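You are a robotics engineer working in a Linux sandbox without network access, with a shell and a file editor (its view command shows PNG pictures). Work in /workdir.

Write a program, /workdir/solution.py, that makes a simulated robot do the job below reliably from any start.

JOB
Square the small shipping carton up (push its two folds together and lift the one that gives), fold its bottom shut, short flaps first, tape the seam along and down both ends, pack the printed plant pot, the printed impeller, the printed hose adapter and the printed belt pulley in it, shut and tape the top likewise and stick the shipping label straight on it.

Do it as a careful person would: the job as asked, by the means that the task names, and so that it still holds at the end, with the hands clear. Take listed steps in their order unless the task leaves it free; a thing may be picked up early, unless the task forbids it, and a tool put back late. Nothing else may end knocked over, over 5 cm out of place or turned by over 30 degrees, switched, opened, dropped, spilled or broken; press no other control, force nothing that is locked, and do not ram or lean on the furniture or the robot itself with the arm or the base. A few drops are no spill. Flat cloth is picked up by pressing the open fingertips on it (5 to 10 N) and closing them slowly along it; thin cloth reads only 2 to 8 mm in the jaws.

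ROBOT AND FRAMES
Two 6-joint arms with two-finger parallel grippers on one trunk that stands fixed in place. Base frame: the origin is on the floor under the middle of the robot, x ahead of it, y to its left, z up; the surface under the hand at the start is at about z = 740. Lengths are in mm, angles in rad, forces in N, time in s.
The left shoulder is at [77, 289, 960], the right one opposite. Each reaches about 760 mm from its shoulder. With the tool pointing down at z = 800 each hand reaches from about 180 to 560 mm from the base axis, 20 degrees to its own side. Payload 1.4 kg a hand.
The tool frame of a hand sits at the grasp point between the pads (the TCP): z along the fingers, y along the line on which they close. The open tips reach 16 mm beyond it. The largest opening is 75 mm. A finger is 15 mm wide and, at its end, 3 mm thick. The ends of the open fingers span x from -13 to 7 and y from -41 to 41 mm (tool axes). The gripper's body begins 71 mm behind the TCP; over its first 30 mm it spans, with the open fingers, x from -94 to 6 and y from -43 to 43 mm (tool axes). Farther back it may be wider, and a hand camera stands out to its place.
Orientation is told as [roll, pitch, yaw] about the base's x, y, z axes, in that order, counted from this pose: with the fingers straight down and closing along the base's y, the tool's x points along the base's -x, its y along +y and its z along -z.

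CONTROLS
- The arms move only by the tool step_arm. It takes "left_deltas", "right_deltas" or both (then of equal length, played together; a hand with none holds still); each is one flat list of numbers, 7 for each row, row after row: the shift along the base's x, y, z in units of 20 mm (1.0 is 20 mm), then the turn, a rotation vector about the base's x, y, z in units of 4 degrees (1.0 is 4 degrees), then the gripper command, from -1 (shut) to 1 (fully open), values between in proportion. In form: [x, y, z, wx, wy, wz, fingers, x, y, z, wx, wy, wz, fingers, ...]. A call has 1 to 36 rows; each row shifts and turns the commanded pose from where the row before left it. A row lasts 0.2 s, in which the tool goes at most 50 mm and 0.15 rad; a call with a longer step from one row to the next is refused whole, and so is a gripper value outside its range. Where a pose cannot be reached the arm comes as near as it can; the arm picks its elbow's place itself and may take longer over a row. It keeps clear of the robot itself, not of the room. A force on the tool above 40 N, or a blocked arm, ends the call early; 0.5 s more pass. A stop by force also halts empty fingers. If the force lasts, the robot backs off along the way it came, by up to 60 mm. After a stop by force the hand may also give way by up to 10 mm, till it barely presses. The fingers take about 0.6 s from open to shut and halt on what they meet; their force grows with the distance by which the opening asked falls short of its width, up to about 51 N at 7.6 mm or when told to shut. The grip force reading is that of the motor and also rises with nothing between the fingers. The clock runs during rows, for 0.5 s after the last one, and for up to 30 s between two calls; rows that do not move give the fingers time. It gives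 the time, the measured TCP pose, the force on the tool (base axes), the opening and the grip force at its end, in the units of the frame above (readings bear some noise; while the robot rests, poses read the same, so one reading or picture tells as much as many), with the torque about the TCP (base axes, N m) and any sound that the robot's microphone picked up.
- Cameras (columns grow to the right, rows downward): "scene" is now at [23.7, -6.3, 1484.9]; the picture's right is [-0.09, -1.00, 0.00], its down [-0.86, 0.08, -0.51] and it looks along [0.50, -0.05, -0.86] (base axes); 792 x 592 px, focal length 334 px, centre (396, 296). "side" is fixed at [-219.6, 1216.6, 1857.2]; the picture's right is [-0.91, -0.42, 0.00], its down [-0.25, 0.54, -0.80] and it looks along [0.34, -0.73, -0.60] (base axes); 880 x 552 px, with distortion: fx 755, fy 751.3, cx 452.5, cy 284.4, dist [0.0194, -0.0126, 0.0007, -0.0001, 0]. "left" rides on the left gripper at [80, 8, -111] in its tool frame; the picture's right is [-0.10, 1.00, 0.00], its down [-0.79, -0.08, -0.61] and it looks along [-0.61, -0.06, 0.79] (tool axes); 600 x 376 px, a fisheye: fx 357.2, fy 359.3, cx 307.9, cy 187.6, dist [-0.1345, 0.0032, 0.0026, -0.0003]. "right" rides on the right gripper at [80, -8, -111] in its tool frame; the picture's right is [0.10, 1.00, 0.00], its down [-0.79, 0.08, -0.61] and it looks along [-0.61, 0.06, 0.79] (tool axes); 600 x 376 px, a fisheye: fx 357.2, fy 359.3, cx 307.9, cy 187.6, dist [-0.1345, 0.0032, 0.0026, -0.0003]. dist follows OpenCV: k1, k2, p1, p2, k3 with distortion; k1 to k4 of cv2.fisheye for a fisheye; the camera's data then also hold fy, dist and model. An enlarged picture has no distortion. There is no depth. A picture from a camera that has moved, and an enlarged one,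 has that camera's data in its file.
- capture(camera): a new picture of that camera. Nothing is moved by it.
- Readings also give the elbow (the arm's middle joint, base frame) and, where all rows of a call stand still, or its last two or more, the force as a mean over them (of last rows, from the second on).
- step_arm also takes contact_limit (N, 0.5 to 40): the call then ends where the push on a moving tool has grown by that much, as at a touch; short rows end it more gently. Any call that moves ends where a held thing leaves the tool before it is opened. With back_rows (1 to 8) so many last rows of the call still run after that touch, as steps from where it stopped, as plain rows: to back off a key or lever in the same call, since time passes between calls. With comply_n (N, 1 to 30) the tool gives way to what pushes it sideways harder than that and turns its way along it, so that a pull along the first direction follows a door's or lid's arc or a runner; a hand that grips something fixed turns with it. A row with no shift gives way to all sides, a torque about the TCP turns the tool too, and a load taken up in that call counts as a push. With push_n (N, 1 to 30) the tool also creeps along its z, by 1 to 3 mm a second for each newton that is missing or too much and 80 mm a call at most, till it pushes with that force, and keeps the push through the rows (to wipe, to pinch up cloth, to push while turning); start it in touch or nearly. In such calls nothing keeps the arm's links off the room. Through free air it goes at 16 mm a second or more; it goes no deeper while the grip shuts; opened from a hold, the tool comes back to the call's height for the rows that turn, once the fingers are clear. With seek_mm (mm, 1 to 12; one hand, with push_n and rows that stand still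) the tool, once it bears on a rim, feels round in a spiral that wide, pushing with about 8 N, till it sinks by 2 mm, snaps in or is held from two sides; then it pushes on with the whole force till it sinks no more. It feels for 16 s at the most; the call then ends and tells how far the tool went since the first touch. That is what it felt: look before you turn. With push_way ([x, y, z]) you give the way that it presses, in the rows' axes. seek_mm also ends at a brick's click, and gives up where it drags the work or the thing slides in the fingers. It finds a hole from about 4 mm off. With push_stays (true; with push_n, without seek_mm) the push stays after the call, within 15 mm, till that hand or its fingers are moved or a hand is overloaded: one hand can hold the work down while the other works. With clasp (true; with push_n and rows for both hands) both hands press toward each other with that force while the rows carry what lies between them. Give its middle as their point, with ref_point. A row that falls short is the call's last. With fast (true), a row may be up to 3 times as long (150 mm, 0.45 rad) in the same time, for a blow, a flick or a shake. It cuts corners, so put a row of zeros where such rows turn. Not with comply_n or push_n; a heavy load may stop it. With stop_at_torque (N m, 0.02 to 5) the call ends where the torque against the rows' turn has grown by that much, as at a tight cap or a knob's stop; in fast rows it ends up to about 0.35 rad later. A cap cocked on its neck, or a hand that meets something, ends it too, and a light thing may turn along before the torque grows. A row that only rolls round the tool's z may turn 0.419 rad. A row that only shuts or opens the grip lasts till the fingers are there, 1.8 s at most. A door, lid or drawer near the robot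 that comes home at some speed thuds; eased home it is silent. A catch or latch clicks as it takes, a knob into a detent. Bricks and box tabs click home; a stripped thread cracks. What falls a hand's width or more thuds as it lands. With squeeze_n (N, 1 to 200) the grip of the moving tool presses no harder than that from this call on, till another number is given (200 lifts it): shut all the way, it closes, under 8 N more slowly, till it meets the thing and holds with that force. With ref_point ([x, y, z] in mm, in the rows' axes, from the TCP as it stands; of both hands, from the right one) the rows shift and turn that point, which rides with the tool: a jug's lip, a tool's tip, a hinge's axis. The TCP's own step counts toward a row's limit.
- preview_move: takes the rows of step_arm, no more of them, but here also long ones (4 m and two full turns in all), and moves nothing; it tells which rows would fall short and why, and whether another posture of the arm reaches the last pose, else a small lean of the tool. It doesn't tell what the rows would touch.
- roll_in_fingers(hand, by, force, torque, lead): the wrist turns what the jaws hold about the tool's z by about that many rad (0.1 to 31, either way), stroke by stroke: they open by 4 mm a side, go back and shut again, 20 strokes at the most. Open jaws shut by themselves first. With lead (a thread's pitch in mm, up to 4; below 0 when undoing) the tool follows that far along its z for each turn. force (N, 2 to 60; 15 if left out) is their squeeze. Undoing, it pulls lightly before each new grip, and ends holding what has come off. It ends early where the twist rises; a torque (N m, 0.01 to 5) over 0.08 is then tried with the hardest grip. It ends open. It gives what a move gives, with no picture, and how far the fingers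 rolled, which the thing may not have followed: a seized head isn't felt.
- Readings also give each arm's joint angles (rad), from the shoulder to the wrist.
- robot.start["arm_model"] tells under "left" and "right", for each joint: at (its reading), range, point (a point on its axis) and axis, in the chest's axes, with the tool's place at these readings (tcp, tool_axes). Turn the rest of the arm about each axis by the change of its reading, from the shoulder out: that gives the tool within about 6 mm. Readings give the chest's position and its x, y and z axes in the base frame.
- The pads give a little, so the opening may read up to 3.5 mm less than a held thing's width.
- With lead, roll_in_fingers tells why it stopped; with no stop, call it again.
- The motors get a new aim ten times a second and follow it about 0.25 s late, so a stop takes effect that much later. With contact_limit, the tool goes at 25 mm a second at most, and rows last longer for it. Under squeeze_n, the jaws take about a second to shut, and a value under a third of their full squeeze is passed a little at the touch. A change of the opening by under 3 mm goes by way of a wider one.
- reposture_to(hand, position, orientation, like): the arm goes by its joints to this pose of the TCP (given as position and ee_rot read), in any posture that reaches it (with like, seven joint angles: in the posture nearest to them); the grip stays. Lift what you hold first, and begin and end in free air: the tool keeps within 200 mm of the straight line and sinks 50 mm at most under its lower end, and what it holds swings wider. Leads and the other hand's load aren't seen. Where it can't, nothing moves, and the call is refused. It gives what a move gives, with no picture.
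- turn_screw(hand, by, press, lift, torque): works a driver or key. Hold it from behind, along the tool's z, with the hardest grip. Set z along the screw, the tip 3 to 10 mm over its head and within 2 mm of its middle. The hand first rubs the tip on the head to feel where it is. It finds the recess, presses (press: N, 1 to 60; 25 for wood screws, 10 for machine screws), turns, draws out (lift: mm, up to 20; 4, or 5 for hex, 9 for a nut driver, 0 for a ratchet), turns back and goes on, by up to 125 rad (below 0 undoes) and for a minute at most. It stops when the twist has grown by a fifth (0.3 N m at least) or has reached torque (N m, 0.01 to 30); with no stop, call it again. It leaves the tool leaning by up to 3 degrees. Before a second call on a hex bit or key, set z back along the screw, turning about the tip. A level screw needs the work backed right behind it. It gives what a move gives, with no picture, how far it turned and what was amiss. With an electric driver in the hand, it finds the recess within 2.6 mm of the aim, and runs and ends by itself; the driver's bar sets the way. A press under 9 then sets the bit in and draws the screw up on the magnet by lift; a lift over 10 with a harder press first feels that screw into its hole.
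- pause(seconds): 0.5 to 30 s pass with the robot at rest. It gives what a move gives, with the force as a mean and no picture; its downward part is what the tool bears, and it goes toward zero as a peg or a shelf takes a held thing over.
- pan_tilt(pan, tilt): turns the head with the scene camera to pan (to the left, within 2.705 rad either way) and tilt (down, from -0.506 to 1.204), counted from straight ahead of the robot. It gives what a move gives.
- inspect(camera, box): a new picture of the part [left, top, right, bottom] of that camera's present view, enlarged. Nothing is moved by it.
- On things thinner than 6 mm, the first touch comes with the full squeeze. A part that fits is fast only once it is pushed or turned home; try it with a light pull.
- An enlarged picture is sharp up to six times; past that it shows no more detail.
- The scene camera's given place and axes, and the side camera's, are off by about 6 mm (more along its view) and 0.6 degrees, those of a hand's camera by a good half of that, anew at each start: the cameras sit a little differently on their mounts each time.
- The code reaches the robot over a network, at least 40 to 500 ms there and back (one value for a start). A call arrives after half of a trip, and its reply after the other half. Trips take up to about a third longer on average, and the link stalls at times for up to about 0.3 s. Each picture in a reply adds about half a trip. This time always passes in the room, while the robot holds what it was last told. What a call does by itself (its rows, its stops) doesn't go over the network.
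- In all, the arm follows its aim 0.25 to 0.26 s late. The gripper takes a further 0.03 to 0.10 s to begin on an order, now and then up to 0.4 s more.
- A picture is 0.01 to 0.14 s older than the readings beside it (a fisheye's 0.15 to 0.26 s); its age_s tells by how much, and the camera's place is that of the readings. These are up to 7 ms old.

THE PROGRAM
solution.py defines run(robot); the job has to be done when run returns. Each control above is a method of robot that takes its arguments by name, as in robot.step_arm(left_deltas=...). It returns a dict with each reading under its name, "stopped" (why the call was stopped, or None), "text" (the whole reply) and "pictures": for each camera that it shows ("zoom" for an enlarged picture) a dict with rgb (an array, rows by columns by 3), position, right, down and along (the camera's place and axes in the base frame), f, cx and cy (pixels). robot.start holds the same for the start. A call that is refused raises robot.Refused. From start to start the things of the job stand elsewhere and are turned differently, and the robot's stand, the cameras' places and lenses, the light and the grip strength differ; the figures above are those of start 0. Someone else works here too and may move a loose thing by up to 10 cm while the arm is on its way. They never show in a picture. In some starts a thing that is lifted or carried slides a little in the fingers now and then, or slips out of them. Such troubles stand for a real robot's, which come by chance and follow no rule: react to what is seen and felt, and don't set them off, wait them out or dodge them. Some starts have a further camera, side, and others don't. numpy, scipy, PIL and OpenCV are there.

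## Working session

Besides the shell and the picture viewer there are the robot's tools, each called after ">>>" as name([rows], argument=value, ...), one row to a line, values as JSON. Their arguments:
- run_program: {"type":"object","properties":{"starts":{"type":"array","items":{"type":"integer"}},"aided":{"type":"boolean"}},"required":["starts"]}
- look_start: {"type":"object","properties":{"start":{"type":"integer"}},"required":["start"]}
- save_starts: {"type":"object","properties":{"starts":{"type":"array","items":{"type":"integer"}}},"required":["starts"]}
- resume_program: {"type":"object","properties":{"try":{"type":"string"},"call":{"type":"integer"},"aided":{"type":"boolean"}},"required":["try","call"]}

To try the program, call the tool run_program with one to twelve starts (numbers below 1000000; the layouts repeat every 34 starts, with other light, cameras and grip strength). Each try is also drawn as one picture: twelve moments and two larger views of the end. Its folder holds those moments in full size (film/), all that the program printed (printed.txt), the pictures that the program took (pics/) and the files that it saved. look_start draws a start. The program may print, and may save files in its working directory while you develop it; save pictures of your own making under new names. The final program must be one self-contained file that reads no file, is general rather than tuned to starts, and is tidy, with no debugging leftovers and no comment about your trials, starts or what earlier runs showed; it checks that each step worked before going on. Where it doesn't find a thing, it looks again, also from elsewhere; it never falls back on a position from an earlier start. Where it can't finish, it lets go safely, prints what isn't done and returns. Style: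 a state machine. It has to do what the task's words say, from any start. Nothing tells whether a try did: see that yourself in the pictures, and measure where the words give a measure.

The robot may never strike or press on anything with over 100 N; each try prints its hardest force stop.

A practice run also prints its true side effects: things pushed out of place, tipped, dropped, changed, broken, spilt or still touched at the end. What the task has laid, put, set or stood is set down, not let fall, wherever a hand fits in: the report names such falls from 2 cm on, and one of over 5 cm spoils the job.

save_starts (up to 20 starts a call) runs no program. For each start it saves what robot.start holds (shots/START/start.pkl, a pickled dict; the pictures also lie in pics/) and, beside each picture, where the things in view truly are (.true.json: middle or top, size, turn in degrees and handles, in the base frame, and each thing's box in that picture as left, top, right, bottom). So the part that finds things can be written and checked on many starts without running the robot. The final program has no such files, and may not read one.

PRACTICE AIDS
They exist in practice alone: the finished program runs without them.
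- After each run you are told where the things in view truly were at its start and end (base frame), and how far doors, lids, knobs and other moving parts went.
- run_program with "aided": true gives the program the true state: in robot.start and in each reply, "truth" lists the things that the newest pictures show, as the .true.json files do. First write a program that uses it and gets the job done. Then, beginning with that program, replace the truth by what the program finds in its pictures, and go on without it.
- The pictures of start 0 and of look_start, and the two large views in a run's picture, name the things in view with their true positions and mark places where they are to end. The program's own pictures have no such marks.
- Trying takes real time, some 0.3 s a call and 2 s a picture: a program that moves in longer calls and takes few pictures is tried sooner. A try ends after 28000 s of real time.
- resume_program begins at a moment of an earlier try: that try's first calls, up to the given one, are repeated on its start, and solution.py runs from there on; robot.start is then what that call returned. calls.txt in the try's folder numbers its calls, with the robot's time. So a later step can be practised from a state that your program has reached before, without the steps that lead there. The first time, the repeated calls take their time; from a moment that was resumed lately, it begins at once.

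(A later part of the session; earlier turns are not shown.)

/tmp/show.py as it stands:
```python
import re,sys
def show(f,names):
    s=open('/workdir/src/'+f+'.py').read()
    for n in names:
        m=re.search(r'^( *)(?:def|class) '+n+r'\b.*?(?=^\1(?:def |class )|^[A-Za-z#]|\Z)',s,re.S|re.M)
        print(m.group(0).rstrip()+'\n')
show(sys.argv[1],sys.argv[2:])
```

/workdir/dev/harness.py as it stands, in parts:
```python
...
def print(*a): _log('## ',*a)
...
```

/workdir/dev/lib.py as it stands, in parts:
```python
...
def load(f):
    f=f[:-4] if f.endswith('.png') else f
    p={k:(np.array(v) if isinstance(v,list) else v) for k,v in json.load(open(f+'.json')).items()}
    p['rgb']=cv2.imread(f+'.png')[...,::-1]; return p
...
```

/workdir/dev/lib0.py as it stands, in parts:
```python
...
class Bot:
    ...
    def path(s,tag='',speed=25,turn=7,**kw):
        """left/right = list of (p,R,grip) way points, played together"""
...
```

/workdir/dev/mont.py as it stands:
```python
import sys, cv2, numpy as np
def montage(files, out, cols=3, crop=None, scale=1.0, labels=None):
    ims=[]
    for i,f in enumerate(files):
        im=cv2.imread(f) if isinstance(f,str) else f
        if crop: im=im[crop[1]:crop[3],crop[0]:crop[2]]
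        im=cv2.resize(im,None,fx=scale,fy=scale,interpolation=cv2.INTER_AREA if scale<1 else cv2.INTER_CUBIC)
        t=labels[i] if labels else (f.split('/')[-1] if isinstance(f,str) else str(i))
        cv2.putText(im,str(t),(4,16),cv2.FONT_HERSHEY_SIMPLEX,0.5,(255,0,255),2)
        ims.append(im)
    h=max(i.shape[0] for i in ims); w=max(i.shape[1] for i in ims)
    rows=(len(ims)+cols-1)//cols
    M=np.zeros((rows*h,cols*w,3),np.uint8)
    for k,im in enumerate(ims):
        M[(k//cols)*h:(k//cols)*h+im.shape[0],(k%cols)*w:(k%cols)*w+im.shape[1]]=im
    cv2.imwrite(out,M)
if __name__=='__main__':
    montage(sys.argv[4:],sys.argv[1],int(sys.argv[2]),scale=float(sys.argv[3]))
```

View /workdir/view/a.png

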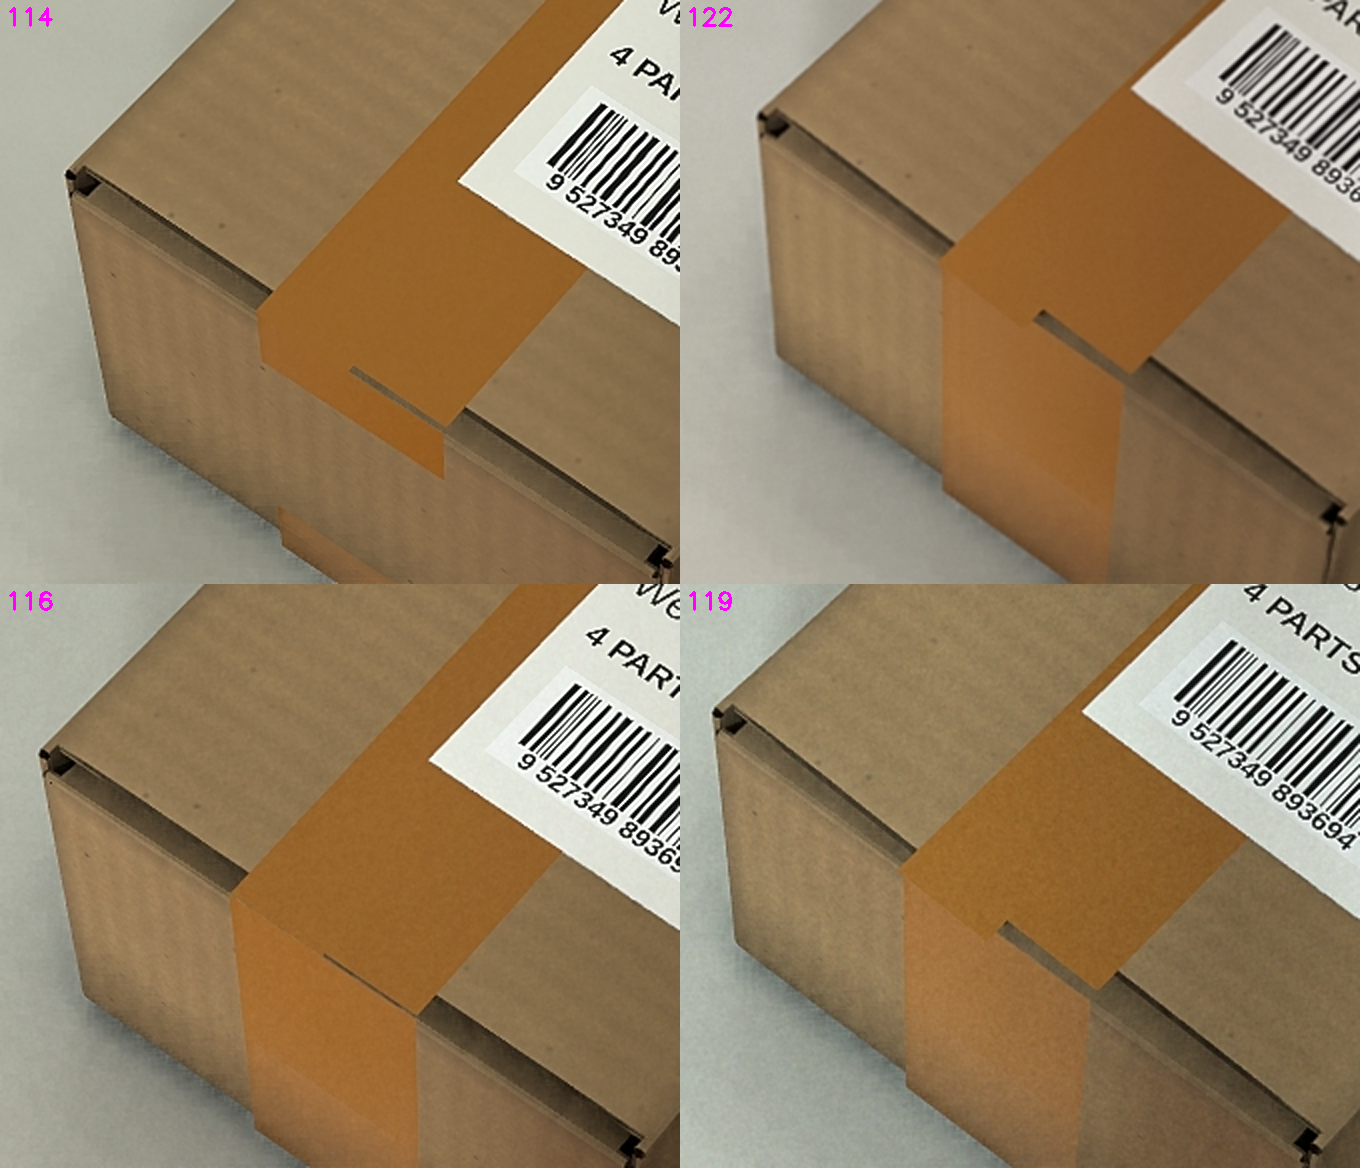

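View /workdir/runs/131_start114/film.png

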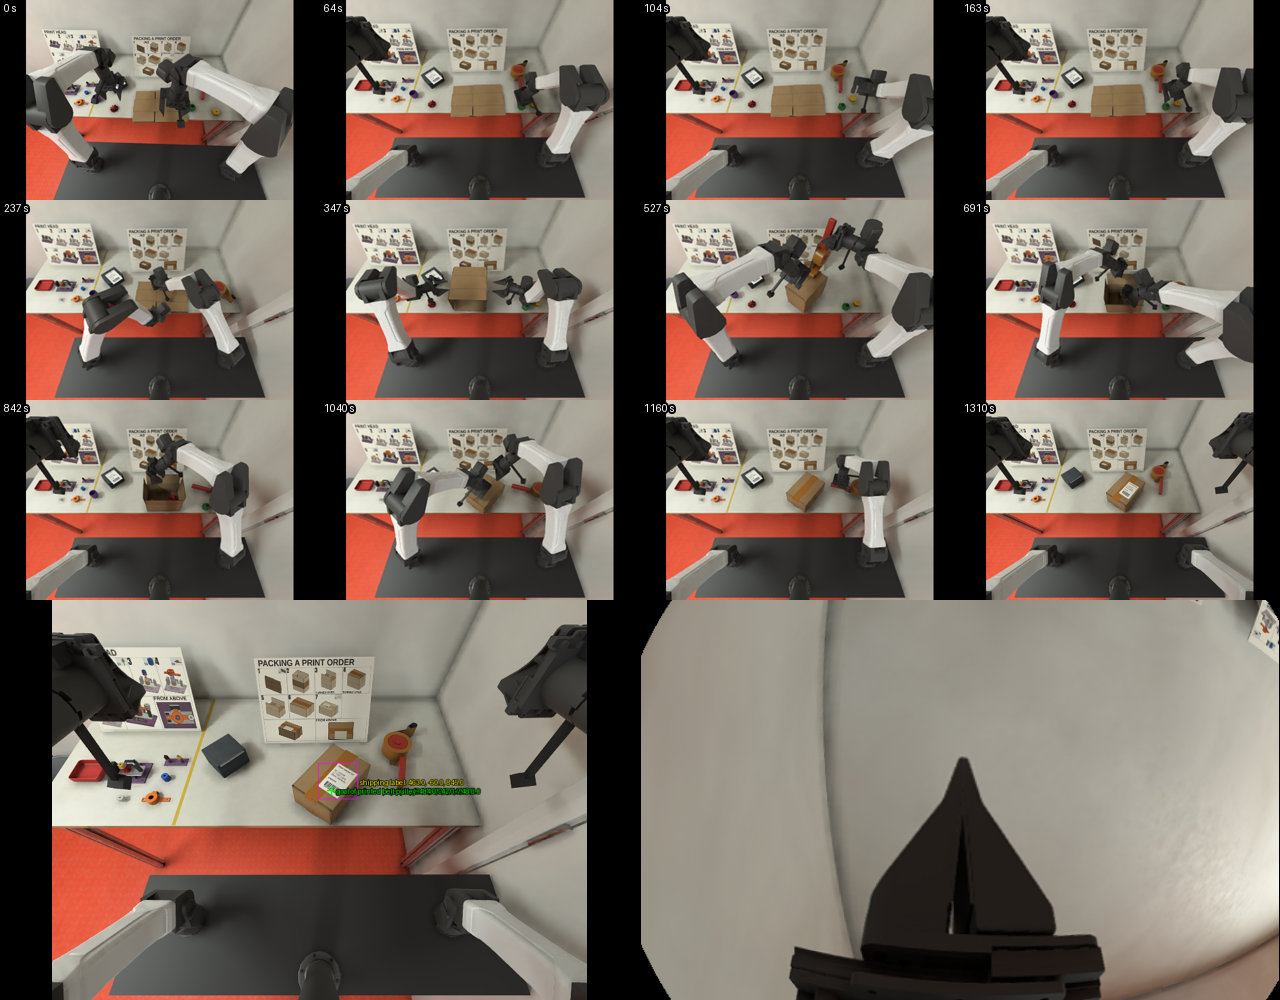

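```bash
cd /workdir/runs/131_start114/pics; ls | grep png | tr '\n' ' ' | sed 's/.png//g' | cut -c300-; python3 /tmp/show.py 60_job look_at_carton carton_view look_at_shut_carton refold_long_flaps; python3 /tmp/show.py 20_vision fit_carton; python3 /tmp/show.py 40_poses roller_aim; grep -n "^END\|^UPRIGHT\|^GUN_\|^ROLLER" /workdir/src/10_things.py | cut -c1-190
```

```text
5_zoom 206_zoom 207_zoom 209_zoom 226_zoom 228_zoom 232_zoom 249_zoom 250_scene 251_zoom 254_zoom 263_zoom 271_zoom 283_zoom 285_zoom 288_zoom 311_zoom 312_zoom 313_zoom 314_zoom 316_zoom 324_zoom 325_zoom 327_zoom 334_zoom 335_zoom 337_zoom 345_zoom 346_zoom 347_zoom 350_zoom 353_zoom 360_zoom 363_zoom 366_zoom 371_zoom 375_zoom 385_zoom 397_scene 398_zoom 401_zoom 410_zoom 416_zoom 426_zoom 429_zoom 437_zoom 443_zoom 453_zoom 456_zoom 465_zoom 472_zoom 482_zoom 485_zoom 494_zoom 500_zoom 509_zoom 512_zoom 528_zoom 530_zoom 534_zoom 550_zoom 551_scene 552_zoom 555_zoom 563_zoom 570_zoom 582_zoom 584_zoom 587_zoom 609_zoom 610_zoom 611_scene 612_zoom 615_zoom 625_zoom 638_scene 639_zoom 640_zoom 654_zoom 656_zoom 657_zoom 660_zoom 672_zoom 673_zoom 688_zoom 
    def look_at_carton(self, shape, *extra, least=.75):
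        """Updates the carton's spot and gives the shape's extra values."""
        view = self.carton_view()
        spot, values, quality = fit_carton(view, self.scene.carton, shape, extra)
        if quality < .88 or spot.off(self.scene.carton)[0] > 20:
            spot, values, quality = max((spot, values, quality), fit_carton(view, self.scene.carton, shape, extra, 100),
                                        key=lambda fit: fit[2])
        if quality < least:
            raise Trouble("the carton does not look as it should")
        self.scene.carton = spot
        return values

    # ------------------------------------------------------------ getting ready

    def carton_view(self, height=80):
        """A close-up of the carton, with other things of its colours struck out."""
        view = self.eyes.close_up(self.scene.carton.at(0, 0, height), 320)
        view.hide(board_pictures(self.scene.board, 16) if self.scene.board else [])
        return self.without_gun(view)

    def look_at_shut_carton(self):
        self.look_at_carton(lambda: standing_shape(self.top))
        return self.scene.carton

    def refold_long_flaps(self):
        """Presses the long flaps down again after the hands have had to let go of them."""
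        far, = self.look_at_carton(lambda angle: standing_shape(self.top, (90, 90, 70, angle)), 60)
        distance, angle = self.scene.carton.off(self.plan.taping)
        if far < 28 and angle < 25:
            return "fold_long_flaps"
        if angle > 10 or distance > 45:
            self.slide(self.plan.taping, slide_aim, self.top, standing_shape(self.top))
            return "refold_long_flaps"
        self.scene.carton_size = (vec(-END, -FLANK, 0), vec(END, FLANK, self.top + 60))
        self.travel(right=near_flap_aim(self.scene.carton, self.top, 20, 40))
        self.arms.move(8, 4, right=[near_flap_aim(self.scene.carton, self.top, angle, 0, angle / 18) for angle in range(20, 91, 10)])
        return self.hold_long_flaps(min(far, 70) - 8)

def fit_carton(view, guess, shape, extra=(), reach=0):
    """Fits shape(*extra) to the picture near a guess; gives its spot, the extra values and the fit's quality."""
    match = Match(view, lambda v: [[Spot(*v[:3]).put(body) for body in shape(*v[3:])]],
                  view.evidence(view.colour("card"), view.colour("black")))
    shifts = np.arange(-reach, reach + 1, 25) if reach else (-18, 0, 18)
    guesses = [(guess.x + x, guess.y + y, guess.yaw + yaw, *extra) for x in shifts for y in shifts
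               for yaw in ((-20, 0, 20) if reach else (0,))]
    values = match.best(guesses, (8, 8, 4) + (8,) * len(extra))
    return Spot(*values[:3]), values[3:], match.quality(values) - match.spill(values)

def roller_aim(carton, grip, along, height, pitch, force=np.zeros(3), across=0):
    """The hand's pose that puts the roller's axis square across the seam; at pitch 0 the gun points straight down."""
    t = carton.along
    x, y = leaning(-t, pitch), -leaning(t, 90 - pitch)
    gun = np.column_stack([x, y, cross(x, y)])
    point = carton.at(along, across, height)
    return Aim(point + gun @ (grip.position - ROLLER), gun @ grip.axes).pushing(force, point)

54:GUN_HALF = 29.0
55:GUN_ROLL = drum(33, 11, 51, -23, 26)
56:GUN_HANDLE = corners((-149, -26, -16), (-25, -8, 13))
57:GUN_ROLLER = drum(140, -49, 11, -24, 24)
58:ROLLER = vec(142, -51, 0)
59:ROLLER_END = ring(142, -51, 25, 11)
60:GUN_TAPE = np.vstack([drum(142, -51, 12, -23, 24), drum(66, 20, 8, -23, 24)])
61:GUN_SPHERES = np.vstack([beads((-138, -17, 0), (-30, -17, 0), 18, 6), np.c_[ring(33, 11, 0, 24, 6), np.full(6, 34)],
95:END, FLANK, WALL, FLAP = 113.0, 77.0, 104.0, 75.0
```

```bash
cd /workdir/runs/131_start114/pics; python3 /workdir/dev/mont.py /workdir/view/a.png 4 .5 285_zoom.png 288_zoom.png 311_zoom.png 312_zoom.png 582_zoom.png 584_zoom.png 587_zoom.png 609_zoom.png; cat > /tmp/g.py <<'E'
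exec(open('/workdir/dev/lib.py').read())
import re
# the pictures of check_tape: two zooms in a row after the last call of tape
for d in sorted(glob.glob('/workdir/runs/131_start*')):
    print(d[-3:], [os.path.basename(f)[:-4] for f in sorted(glob.glob(d+'/pics/*.png'))][-22:])
    break
print(json.load(open('/workdir/runs/131_start114/pics/610_zoom.json')))
E
python3 /tmp/g.py; sed -n 1,140p /workdir/dev/lib.py | tail -12; grep -A75 "^== tape" /workdir/runs/128_start38/log.txt | tail -76 | sed -n '30,76p' | cut -c1-150
```

```text
112 ['500_zoom', '509_zoom', '516_zoom', '528_zoom', '530_zoom', '534_zoom', '557_zoom', '558_zoom', '559_scene', '560_zoom', '563_zoom', '572_zoom', '584_scene', '585_zoom', '586_zoom', '603_zoom', '605_zoom', '606_zoom', '609_zoom', '620_zoom', '621_zoom', '636_zoom']
{'position': [23.2, 0.1, 1484.1], 'right': [0.0003, -1.0, 0.0], 'down': [-0.8687, -0.0002, -0.4954], 'along': [0.4954, 0.0001, -0.8687], 'f': 993.8, 'cx': 346.9, 'cy': 387.2, 'age_s': 0.117}
import sys,glob,json,time,os,pickle
exec(compile(''.join(open(f).read() for f in sorted(glob.glob('/workdir/src/*.py'))),'src','exec'))
np.set_printoptions(precision=1,suppress=True,linewidth=170,legacy='1.25') if np.__version__>='2' else np.set_printoptions(precision=1,suppress=True,linewidth=170)
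def load(f):
    f=f[:-4] if f.endswith('.png') else f
    p={k:(np.array(v) if isinstance(v,list) else v) for k,v in json.load(open(f+'.json')).items()}
    p['rgb']=cv2.imread(f+'.png')[...,::-1]; return p
def draw(v,bodies,im=None):
    im=np.clip(v.rgb[...,::-1]*1.3,0,255).astype(np.uint8).copy() if im is None else im
    for b in bodies: cv2.polylines(im,[cv2.convexHull((v.pixels(b)*16).astype(np.int32))],True,(255,255,0),1,cv2.LINE_AA,4)
    return im
#500 976s tape:740 pre |r 571,-190,1019 e0,-4,-1 F0,-1,8 w21.8
   ! heard: rip, rip
#501 979s tape:740 pre |r 533,-151,1024 e25,-11,1 F1,0,3 w21.8
#502 983s tape:744 tap |l 349,-8,914 e1,0,-3 F3,-4,-1 w59.5
#503 987s tape:745 tra |l 395,299,1219 e1,-1,-1 F0,-2,-4 w59.5
   > fit_carton #504 425,-81,138 [] q0.97 | C 477,-23,792 y-42.0 t90 in 425,-80,748 bb=90 bt=90 bw=90 ft=90 lt=92 rb=89 rt=92 rw=89
   ! heard: rip, rip
#505 992s tape:750 pre |r 439,-64,1037 e13,-4,1 F4,-1,7 w21.8
   > refine_grip #506 lean [0.  3.8 0. ] roller [-7.5  3.9 -0. ]
   ! heard: rip, rip
#507 996s tape:750 pre |r 357,7,1030 e7,-3,2 F2,-1,6 w21.8
   ! heard: rip, rip
#508 1000s tape:750 pre |r 297,61,1000 e5,-6,0 F1,-2,7 w21.8
   > refine_grip #509 lean [ 0.  -0.8  0. ] roller [-0.8 -0.8 -0. ]
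   ! heard: rip
#510 1002s tape:753 tap |r 282,80,998 e6,-12,1 F1,-3,7 w21.8
#511 1007s tape:755 tap |r 239,119,961 e3,2,3 F0,-1,-2 w21.8
#512 1011s tape:758 tra |l 396,-5,885 e0,1,2 F0,0,1 w0.0
#513 1014s tape:759 tou |l 396,-26,845 e2,0,4 F4,-2,1 w0.0
#514 1015s tape:759 tou |l 395,-26,842 e1,0,7 F1,0,2 w0.0
#515 1016s tape:759 tou |l 396,-27,842 e2,-1,10 F2,-1,5 w0.0
   ! heard: rip
#516 1018s tape:760 tap |l 395,-23,839 e1,2,-3 F-2,1,14 w0.0 |r 248,109,959 e1,-1,4 F-3,-2,-1 w21.8
#517 1020s tape:762 pre |r 251,107,959 e3,-4,4 F-6,5,-1 w21.8
   ! heard: rip, snap, rip
#518 1022s tape:762 pre |r 261,98,926 e4,-2,5 F-4,-1,2 w21.8
#519 1025s tape:764 tap |r 252,108,931 e3,2,0 F1,3,-6 w21.8
#520 1028s tape:765 tap |l 396,0,879 e0,0,-5 F-3,1,-2 w0.0
#521 1031s tape:766 tra |l 395,298,1220 e1,-2,0 F0,-1,2 w0.0
   ! heard: snap
#522 1035s tape:767 tap |r 272,90,1071 e2,5,3 F0,6,-4 w21.8
#523 1043s lay_gun:343 tra |r 401,-430,823 e0,2,4 F3,0,-3 w21.8
#524 1044s lay_gun:344 lay |r 402,-431,768 e1,1,4 F-1,0,-3 w21.8
#525 1046s lay_gun:345 lay |r 402,-431,755 e1,1,6 F0,1,-2 w21.8
#526 1047s lay_gun:347 lay |r 403,-431,754 e2,1,6 F3,0,4 w21.8
#527 1049s lay_gun:352 fin |r 403,-430,755 e1,2,7 F0,0,0 w55.8
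#528 1051s lay_gun:353 lay |r 400,-429,824 e-1,3,-5 F-1,0,-2 w55.8
#529 1054s tape:769 tra |r 396,-299,1216 e2,1,-4 F0,-3,0 w55.8
== check_tape call 529
   > fit_carton #530 431,-85,138 [] q0.97 | C 482,-27,792 y-42.0 t90 in 431,-84,748 bt=90 rt=91
   > view #531 C 482,-27,792 y-42.0 t90 in 431,-84,748 bt=90 rt=91
   > taped_share #531 1.00
   > taped_share #531 1.00
== return_gun call 531
   > find_gun #532 392,-474,-124 | None
   > find_gun #533 393,-475,-124 | None
#534 1060s reach_roun:250 tra |r 422,-398,817 e1,4,1 F-3,0,1 w59.8
```

View /workdir/view/a.png

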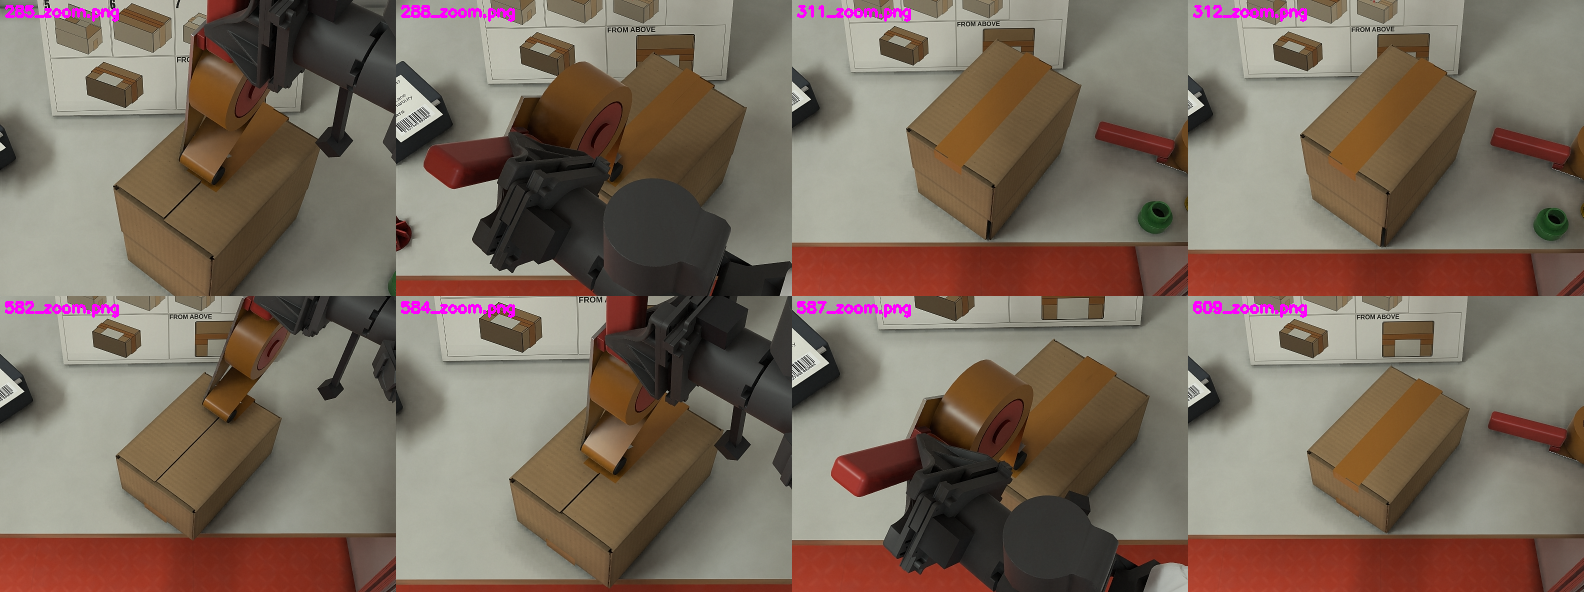

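```bash
cd /workdir; cat mk; python3 /tmp/show.py 60_job tape check_tape pin square square_again; python3 /tmp/show.py 20_vision taped_share
```

```text
#!/bin/bash
# mk [stop_state] [patch code]   dev build;   mk final   plain build
cd /workdir
if [ "$1" = final ]; then cat src/*.py > solution.py; else
(cat src/*.py; echo; echo "_STOP='$1'"; echo "_PATCH='''$2 '''"; echo "_JOBLINE=$(grep -n '    def run(self)' src/60_job.py | cut -d: -f1)"; cat dev/harness.py) > solution.py; fi
python3 -m py_compile solution.py && python3 -m pyflakes solution.py 2>/dev/null | grep -v '_R\b' | head; date +%T
    def tape(self):
        """Rolls the tape up the right end, along the seam and down the left end. If it snaps on the way, a second strip follows."""
        arms, top = self.arms, self.top
        carton = self.look_at_shut_carton()
        t, hold = carton.along, self.hold
        self.take_up_gun()
        grip, aside = self.grip, 0

        def roller(along, up, pitch, force=0 * Z):
            return roller_aim(carton, grip, along, top + up, pitch, force, aside)

        def roller_error():
            return arms.beyond("right", arms.aim["right"], arms.aim["right"].loads[0][1])

        def correct(shift):
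            nonlocal grip
            grip = grip._replace(position=grip.position + shift @ arms.aim["right"].axes @ grip.axes.T)

        def sighted(along):
            return refine_grip(self.eyes.close_up(carton.at(along, 0, top + 60), 220), arms.pose("right"), grip)

        def press(stage, force, pull=0, slant=0, **left):
            """Rolls on to a stage, and takes the place where the roller bears as its true one, but for what the left hand yields."""
            for _ in range(2):
                arms.move(6, 4, right=roller(*stage, force + pull), **left)
                error = (roller_error() - bool(left) * (arms.pose("left").tip - held)) @ unit(force)
                correct(error * (unit(force) + slant))
                if abs(error) < 6:
                    break
            if abs(error) > 14:
                raise Trouble("the roller did not bear on the carton")

        self.travel(speed=26, right=roller(-165, -8, -15))
        arms.pause(.5)
        grip, held = sighted(-175), arms.pose("left").tip
        # the roller's place along this line is left for the wall to tell
        sight = carton.at(-165, 0, top) - self.eyes.camera.position
        arms.move(10, right=[roller(-160, -50, -15), roller(-140, -56, -15)])
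        arms.sounds.clear()
        press((-125, -56, -15), 8.5 * t, slant=.5 * (sight / (sight @ t) - t), left=hold.pushing(-3.5 * t))
        press((-125, -21, -15), 8.5 * t, left=hold.pushing(-5 * t))
        arms.move(6, right=roller(-135, -21, -15), left=hold)
        arms.move(8, right=[roller(-135, 19, -15), roller(-109, 19, -15)])
        for _ in range(2):
            if roller_error() @ t < -9:         # the roller hangs low and has met the corner
                correct(13 * Z)
                arms.move(6, right=roller(-109, 19, -15))
        for along in (-109, -41):
            press((along, 12, -15), -12 * Z)
        if not arms.heard("rip"):
            raise Trouble("no tape came off the roll")
        self.hold, self.retry = None, "refold_long_flaps"
        arms.move(10, left=[hold.free(), hold.free().shifted(68 * Z + 40 * t)])
        self.rest("left")
        carton = self.look_at_shut_carton()
        t, pitch = carton.along, 48 + top / 10
        for stages in ([(25, 12, 5)], [(60, 12, 28), (86, 12, 48)]):            # the roller trails and strays under its load
            for stage in stages:
                press(stage, -12 * Z)
            short = carton.at(105, 3) - roller_place(arms.pose("right"), sighted(stage[0] + 20))
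            aside += np.clip(short @ carton.across, -14, 14)
        arms.move(6, right=roller(86 + np.clip(short @ t, 10, 40), 12, 48, -12 * Z))
        aside /= 2
        arms.move(8, right=[roller(105, 12, 48), roller(107, 28, 50), roller(138, 24, 55), roller(140, -10, pitch)])
        steadying = [steady_aim(carton, top + 3, skew) for skew in (53, 47, 41, 35, 29)]
        steady = next((aim for aim in steadying if arms.room_for("left", aim) > 15), steadying[-1])
        self.travel(left=steady.shifted(9 * Z).back(30))
        steady = steady.shifted(-arms.touch(left=(steady, -Z))["left"] * Z).pushing(-15 * Z)
        arms.move(8, left=[steady.eased(.4), steady], right=[roller(129, -10, pitch, -2 * t), roller(125, -10, pitch, -3.5 * t)])
        for stage in ((125, -10, pitch), (125, -55, pitch - 5)):
            press(stage, -7.5 * t, -2 * Z)
        self.retry = "check_tape"
        arms.move(6, right=roller(141, -47, pitch - 5))
        arms.move(12, left=[steady.free(), steady.shifted(12 * Z).back(40)])
        self.rest("left")
        arms.move(10, right=[roller(150, -20, 50), roller(160, 60, 35)])
        self.lay_gun(self.plan.parking)
        self.rest("right")
        return "check_tape"

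    def check_tape(self):
        self.retry = "refold_long_flaps"
        carton = self.look_at_shut_carton()
        view = self.carton_view()
        if taped_share(view, carton, (-102, self.top - 3), (102, self.top - 3)) < .93:
            raise Trouble("the tape does not cover the seam")
        if taped_share(view, carton, (END - 2, self.top - 14), (END - 2, self.top - 34)) < .7:
            raise Trouble("the tape does not go down the end")
        self.finished("tape its bottom" if self.top == UPSIDE_DOWN else "tape its top")
        return "turn_over" if self.top == UPSIDE_DOWN else "return_gun"

    def pin(self, flat):
        """Wedges the left fingertips in between the near flaps, while the right ones keep the carton from sliding."""
        arms = self.arms
        depths = arms.touch(40, left=(pin_aim(flat, -108, 22), -Z), right=(hold_aim(flat, 30), -Z))
        upper, hold = 22 - depths["left"], hold_aim(flat, 30 - depths["right"]).pushing(-11 * Z)
        arms.move(10, right=hold)
        before = next((a for a in (-148, -143) if clearance(Sweep([("left", pin_aim(flat, a, upper + 10))]).spheres, TRUNK) > -3), -138)
        for below in (6, 8, 4.5, 9):
            arms.move(10, left=[pin_aim(flat, -112, upper + 14), pin_aim(flat, before, upper + 10),
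                                pin_aim(flat, before, upper - below + 1)])
            error = arms.beyond("left", pin_aim(flat, before, upper - below))[2]
            for deep in (-117, -109, -101)[:1 + self.visits["square", self.top]]:
                arms.move(4, left=pin_aim(flat, deep, upper - below - .5 * error))
                across = (arms.pose("left").tip - flat.origin) @ flat.across
                if across < deep - 4:
                    break
            arms.move(4, left=pin_aim(flat, across, upper - 8).pushing(3 * flat.across - 10 * Z))
            if 6.5 < TABLE + upper - arms.pose("left").tip[2] < 13:
                return pin_aim(flat, across, upper - 8)
            arms.move(10, left=pin_aim(flat, before, upper + 10))
        raise Trouble("the fingertips did not get in between the flaps")

    def square(self):
        """Pins the lower wall by its flap, and feels for the fold that gives."""
        arms, flat, self.retry = self.arms, self.scene.carton, "align"
        self.travel(left=pin_aim(flat, -108, 45), right=hold_aim(flat, 45))
        self.check_carton([corners(FLAT_LOW, FLAT_HIGH)])
        pin = self.pin(flat).pushing(3 * flat.across - 15 * Z)
        arms.move(left=[pin] * 2, right=[hold_aim(flat, 45), fold_aim(flat, 0, 170, 40)])
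        height = 9 - arms.touch(right=(fold_aim(flat, 0, 167, 6), -Z))["right"]
        arms.move(8, right=fold_aim(flat, 0, 165, height))
        depth = arms.touch(right=(fold_aim(flat, 0, 156, height), flat.along))["right"]
        stages = [(angle, 152 - angle / 18) for angle in (0, 0, 5, 10, 20, 35, 50, 70, 90, 105, 120, 135, 137)]
        return self.raise_fold(pin, Spot(*flat.at(depth - 4)[:2], flat.yaw), height, stages, 8)

    def square_again(self):
        """Pins the carton that stands open but leans, and pushes it past square once more."""
        arms, skew, self.retry = self.arms, self.look_at_lying_carton(), "stand_up"
        flat = self.scene.carton
        self.travel(left=pin_aim(flat, -130, 48), right=fold_aim(flat, skew - 20, 175))
        arms.move(12, left=pin_aim(flat, -112, 22), right=fold_aim(flat, skew - 15, 125))
        height = 8 - arms.touch(left=(pin_aim(flat, -112, 8), -Z))["left"]
        pin = pin_aim(flat, -112, height).pushing(3 * flat.across - 15 * Z)
        return self.raise_fold(pin, flat, 3, [(angle, 125) for angle in (skew - 12, *steps(skew - 12, 138, 15))], min(10, 92 - skew))

def taped_share(view, carton, start, end):
    """The share of the carton's middle line, between two points (along, up), on which the deeper colour of the tape shows."""
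    view.colour()
    lines = [[(along, across, up) for along, up in np.linspace(start, end, 40)] for across in (-54, 0, 54)]
    near, middle, far = np.nan_to_num(view.sample(view.hsv[1], carton.put(lines)))
    return float((middle > np.median([near, far]) + .1).mean())
```

```bash
cd /workdir; cat runs/131_start115/printed.txt | head -30; sed -n 1,140p runs/131_start115/calls.txt | cut -c1-220
```

```text
make_room: the impeller was not under the hand
square: the move ended early: stopped in row 22 (left hand): the force on the tool passed its limit at 40 N (the readings are from after the stop); the commanded pose is now the measured one
square: the move ended early: stopped in row 22 (left hand): the force on the tool passed its limit at 40 N (the readings are from after the stop); the commanded pose is now the measured one
Not done: square the carton up; fold its bottom shut; tape its bottom; pack the parts; fold its top shut; tape its top; stick the label on
1 3.2 s step_arm
2 4.5 s pan_tilt
3 4.5 s capture
4 5.8 s pan_tilt
5 5.9 s capture
6 6.2 s capture
7 6.5 s inspect
8 6.9 s inspect
9 41.8 s step_arm
10 42.8 s pause
11 42.9 s inspect
12 44.4 s step_arm
13 45.6 s step_arm
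14 46.6 s step_arm
15 47.6 s step_arm
16 48.6 s step_arm
17 49.4 s step_arm
18 50.2 s step_arm
19 51.3 s pause
20 51.3 s inspect
21 52.2 s step_arm
22 53.0 s step_arm
23 54.8 s step_arm
24 56.4 s step_arm
25 60.3 s step_arm
26 61.7 s step_arm
27 63.3 s step_arm
28 64.3 s step_arm
29 65.1 s step_arm
30 66.1 s step_arm
31 67.2 s step_arm
32 72.8 s step_arm
33 79.1 s step_arm
34 80.2 s pause
35 80.3 s inspect
36 81.4 s step_arm
37 82.5 s pause
38 82.6 s inspect
39 84.1 s step_arm
40 85.3 s step_arm
41 86.3 s step_arm
42 87.2 s step_arm
43 88.2 s step_arm
44 89.0 s step_arm
45 90.1 s pause
46 90.2 s inspect
47 91.9 s step_arm
48 94.0 s pause
49 95.6 s step_arm
50 100.0 s step_arm
51 100.8 s reposture_to
52 101.8 s step_arm
53 102.5 s reposture_to
54 103.5 s step_arm
55 103.6 s capture
56 109.2 s step_arm
57 110.3 s pause
58 110.4 s inspect
59 111.5 s step_arm
60 112.5 s pause
61 112.6 s inspect
62 114.3 s step_arm
63 115.5 s step_arm
64 116.5 s step_arm
65 117.5 s step_arm
66 118.5 s step_arm
67 119.3 s step_arm
68 120.3 s pause
69 120.4 s inspect
70 121.3 s step_arm
71 122.1 s step_arm
72 124.1 s step_arm
73 125.7 s step_arm
74 132.5 s step_arm
75 134.0 s step_arm
76 135.5 s step_arm
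77 136.5 s step_arm
78 137.3 s step_arm
79 138.3 s step_arm
80 139.5 s step_arm
81 143.2 s step_arm
82 147.7 s step_arm
83 148.7 s pause
84 148.8 s inspect
85 150.5 s step_arm
86 151.7 s step_arm
87 152.7 s step_arm
88 153.7 s step_arm
89 154.7 s step_arm
90 155.7 s step_arm
91 156.5 s step_arm
92 157.6 s pause
93 157.6 s inspect
94 158.5 s step_arm
95 160.7 s step_arm
96 162.5 s step_arm
97 164.7 s step_arm
98 166.1 s step_arm
99 167.7 s step_arm
100 168.7 s step_arm
101 169.5 s step_arm
102 170.8 s step_arm
103 172.0 s step_arm
104 175.6 s step_arm
105 179.7 s step_arm
106 180.7 s pause
107 180.8 s inspect
108 182.1 s step_arm
109 183.1 s pause
110 183.2 s inspect
111 185.1 s step_arm
112 186.3 s step_arm
113 187.3 s step_arm
114 188.3 s step_arm
115 189.3 s step_arm
116 190.3 s step_arm
117 191.4 s pause
118 191.4 s inspect
119 192.4 s step_arm
120 193.2 s step_arm
121 195.3 s step_arm
122 196.9 s step_arm
123 198.7 s step_arm
124 200.1 s step_arm
125 201.7 s step_arm
126 202.7 s step_arm
127 203.5 s step_arm
128 204.7 s step_arm
129 205.9 s step_arm
130 209.3 s step_arm
131 209.4 s capture
132 209.7 s inspect
133 214.1 s step_arm
134 215.2 s pause
135 215.2 s inspect
136 217.2 s step_arm
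137 218.3 s step_arm
138 219.3 s step_arm
139 220.3 s step_arm
140 221.3 s step_arm
```

```bash
cd /workdir; sed -n 140,400p runs/131_start115/calls.txt | awk '{printf "%s:%s:%s ", $1,$2,substr($4,1,4)}'; echo; python3 /tmp/show.py 60_job raise_fold align; python3 /tmp/show.py 40_poses pin_aim hold_aim fold_aim roller_aim; ./mk turn_over
```

```text
140:221.3:step 141:222.3:step 142:223.1:step 143:224.2:paus 144:224.2:insp 145:225.2:step 146:226.0:step 147:227.2:step 148:229.9:step 149:237.8:step 150:238.6:step 151:240.2:step 152:241.6:step 153:243.1:step 154:244.1:step 155:245.7:step 156:250.1:step 157:250.2:capt 158:254.1:step 159:254.2:insp 160:257.2:step 161:258.1:step 162:262.1:step 163:263.7:step 164:268.1:step 165:268.2:capt 166:273.0:step 167:277.2:step 168:277.2:insp 169:279.8:step 170:280.8:step 171:281.8:step 172:282.5:step 173:284.5:step 174:287.1:step 175:289.3:step 176:292.5:step 177:296.4:step 178:299.4:step 179:300.4:step 180:301.3:step 181:302.9:step 182:303.9:step 183:308.9:step 184:310.9:paus 185:312.5:step 186:314.1:step 187:320.0:step 188:320.8:repo 189:324.1:step 190:325.0:repo 191:326.0:step 192:326.1:insp 193:326.4:insp 194:326.9:capt 195:331.3:step 196:331.4:insp 197:334.3:step 198:335.2:step 199:338.0:step 200:339.8:step 201:344.3:step 202:344.3:capt 203:349.3:step 204:353.5:step 205:353.6:insp 206:356.1:step 207:357.1:step 208:358.1:step 209:358.9:step 210:360.9:step 211:363.5:step 212:365.7:step 213:368.9:step 214:372.6:step 215:375.6:step 216:376.6:step 217:377.6:step 218:379.2:step 219:380.2:step 220:388.0:step 221:393.6:step 222:402.2:paus 223:407.0:step 224:409.1:step 225:414.8:step 226:414.9:insp 227:415.2:insp 228:415.7:capt 229:420.0:step 230:420.1:insp 231:423.1:step 232:424.0:step 233:426.8:step 234:428.6:step 235:433.0:step 236:433.1:capt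 237:438.1:step 238:442.3:step 239:442.4:insp 240:444.9:step 241:446.0:step 242:447.0:step 243:449.0:step 244:451.6:step 245:453.8:step 246:457.0:step 247:460.9:step 248:463.9:step 249:464.9:step 250:465.9:step 251:467.5:step 252:468.5:step 253:476.3:step 254:481.9:step 255:490.4:paus 256:495.2:step 257:497.4:step 258:503.1:step 259:503.2:insp 260:503.4:insp 261:503.9:capt 262:508.6:step 263:513.0:step 264:513.1:insp 265:515.6:step 266:516.8:step 267:517.8:step 268:519.6:step 269:522.2:step 270:524.4:step 271:527.6:step 272:531.4:step 273:534.3:step 274:535.3:step 275:536.3:step 276:537.9:step 277:538.9:step 278:540.0:step 279:541.0:step 280:545.9:step 281:548.0:paus 282:549.6:step 283:551.2:step 284:556.8:step 285:557.6:repo 286:560.6:step 287:561.4:repo 288:562.4:step 289:562.5:insp 290:562.8:insp 291:563.2:capt 292:567.5:step 293:567.6:insp 294:570.5:step 295:571.5:step 296:575.0:step 297:576.7:step 298:581.1:step 299:581.2:capt 300:586.0:step 301:590.1:step 302:590.2:insp 303:592.7:step 304:593.7:step 305:594.7:step 306:595.5:step 307:597.5:step 308:600.1:step 309:602.3:step 310:605.5:step 311:609.5:step 312:612.5:step 313:613.5:step 314:614.5:step 315:616.0:step 316:617.0:step 317:624.9:step 318:630.4:step 319:639.0:paus 320:643.8:step 321:646.0:step 322:652.4:step 323:652.5:insp 324:652.8:insp 325:653.3:capt 326:655.5:paus 327:656.5:step 328:657.3:repo 329:658.3:step 330:659.1:repo 331:660.1:step 332:662.1:paus 333:663.1:step 334:663.9:repo 335:664.9:step 336:665.7:repo 337:666.7:step 338:666.8:capt 339:667.1:insp 340:672.1:step 341:673.2:paus 342:673.2:insp 343:675.0:step 344:676.2:step 345:677.1:step 346:678.1:step 347:679.1:step 348:679.9:step 349:681.0:paus 350:681.1:insp 351:682.2:step 352:683.0:step 353:684.0:step 354:686.6:step 355:693.2:step 356:694.8:step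 357:696.1:step 358:698.7:step 359:699.7:step 360:701.3:step 361:705.1:step 362:707.2:paus 363:708.2:step 364:709.0:repo 365:710.0:step 366:710.8:repo 367:711.8:step 368:711.9:capt 369:712.2:insp 370:714.5:paus 371:715.5:step 372:716.3:repo 373:717.3:step 374:718.1:repo 375:719.0:step 
    def raise_fold(self, pin, flat, height, stages, seconds):
        """Pushes the end wall up, by (angle, radius), and holds it well past square, since it springs back."""
        arms, radius, self.retry = self.arms, stages[-1][1], "stand_up"

        def raising(hand, stage):
            angle = stage[0]
            way = np.interp(angle, (15, 50), (1, sin(angle))) * (flat.along - .38 * flat.across) + min(0, cos(angle)) * Z
            push = np.interp(angle, (10, 45, 120, 135), (7, 2.5, 2.5, 3.5)) * way
            return pin.pushing(-.8 * level(push)) if hand == "left" else fold_aim(flat, *stage, height).pushing(push)

        self.scene.carton_size = (vec(-END, -TUBE, 0), vec(END, TUBE, 2 * FLANK))
        arms.move(7, **together(raising, stages))
        arms.pause(seconds)
        arms.move(12, left=[pin] * 5, right=[fold_aim(flat, angle, radius + 5, height) for angle in (125, 110, 95, 80)]
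                  + [fold_aim(flat, 62, 177, height)])
        arms.move(15, left=[pin.free().shifted(10 * Z), pin_aim(flat, -134, 48)], right=[fold_aim(flat, 55, 190)] * 2)
        self.rest(*HANDS)
        return "stand_up"

    def align(self):
        """Slides the flat carton to where it can be squared."""
        flat, goal = self.look_for_flat(), self.plan.squaring
        distance, angle = flat.off(goal)
        if self.plan.squaring_cost(flat) < self.plan.squaring_cost(goal) + 100 * self.visits["align", self.top] \
                or distance < 8 and angle < 3:
            return "square"
        self.slide(drag_route(flat, goal, self.plan.fixed)[0], drag_aim, 10, [corners(FLAT_LOW, FLAT_HIGH)])
        return "align"

def pin_aim(flat, across, height):
    """The left fingertips, which slip in between the near flaps and hold the lower one down."""
    way = heading(flat.yaw - 107)
    return fingertip(flat.at(-20, across, height), axes(leaning(way, 33), cross(Z, way)), SHUT)

def hold_aim(flat, height):
    """The right fingertips on the far flaps, opposite the left ones."""
    return from_above("right", flat.at(-15, 88, height), 30)

def fold_aim(flat, angle, radius=150, height=3):
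    """The right fingertips on the fold that gives, with the end wall raised to an angle."""
    lean = .3 + .25 * float(np.clip((angle - 60) / 40, 0, 1))
    tool = axes(.1 * flat.across + lean * flat.along - (1.02 - .4 * lean) * Z, -flat.across)
    return fingertip(flat.at(-112 - radius * cos(angle), -30, height + radius * sin(angle)), tool, SHUT)

def roller_aim(carton, grip, along, height, pitch, force=np.zeros(3), across=0):
    """The hand's pose that puts the roller's axis square across the seam; at pitch 0 the gun points straight down."""
    t = carton.along
    x, y = leaning(-t, pitch), -leaning(t, 90 - pitch)
    gun = np.column_stack([x, y, cross(x, y)])
    point = carton.at(along, across, height)
    return Aim(point + gun @ (grip.position - ROLLER), gun @ grip.axes).pushing(force, point)

17:18:43
```

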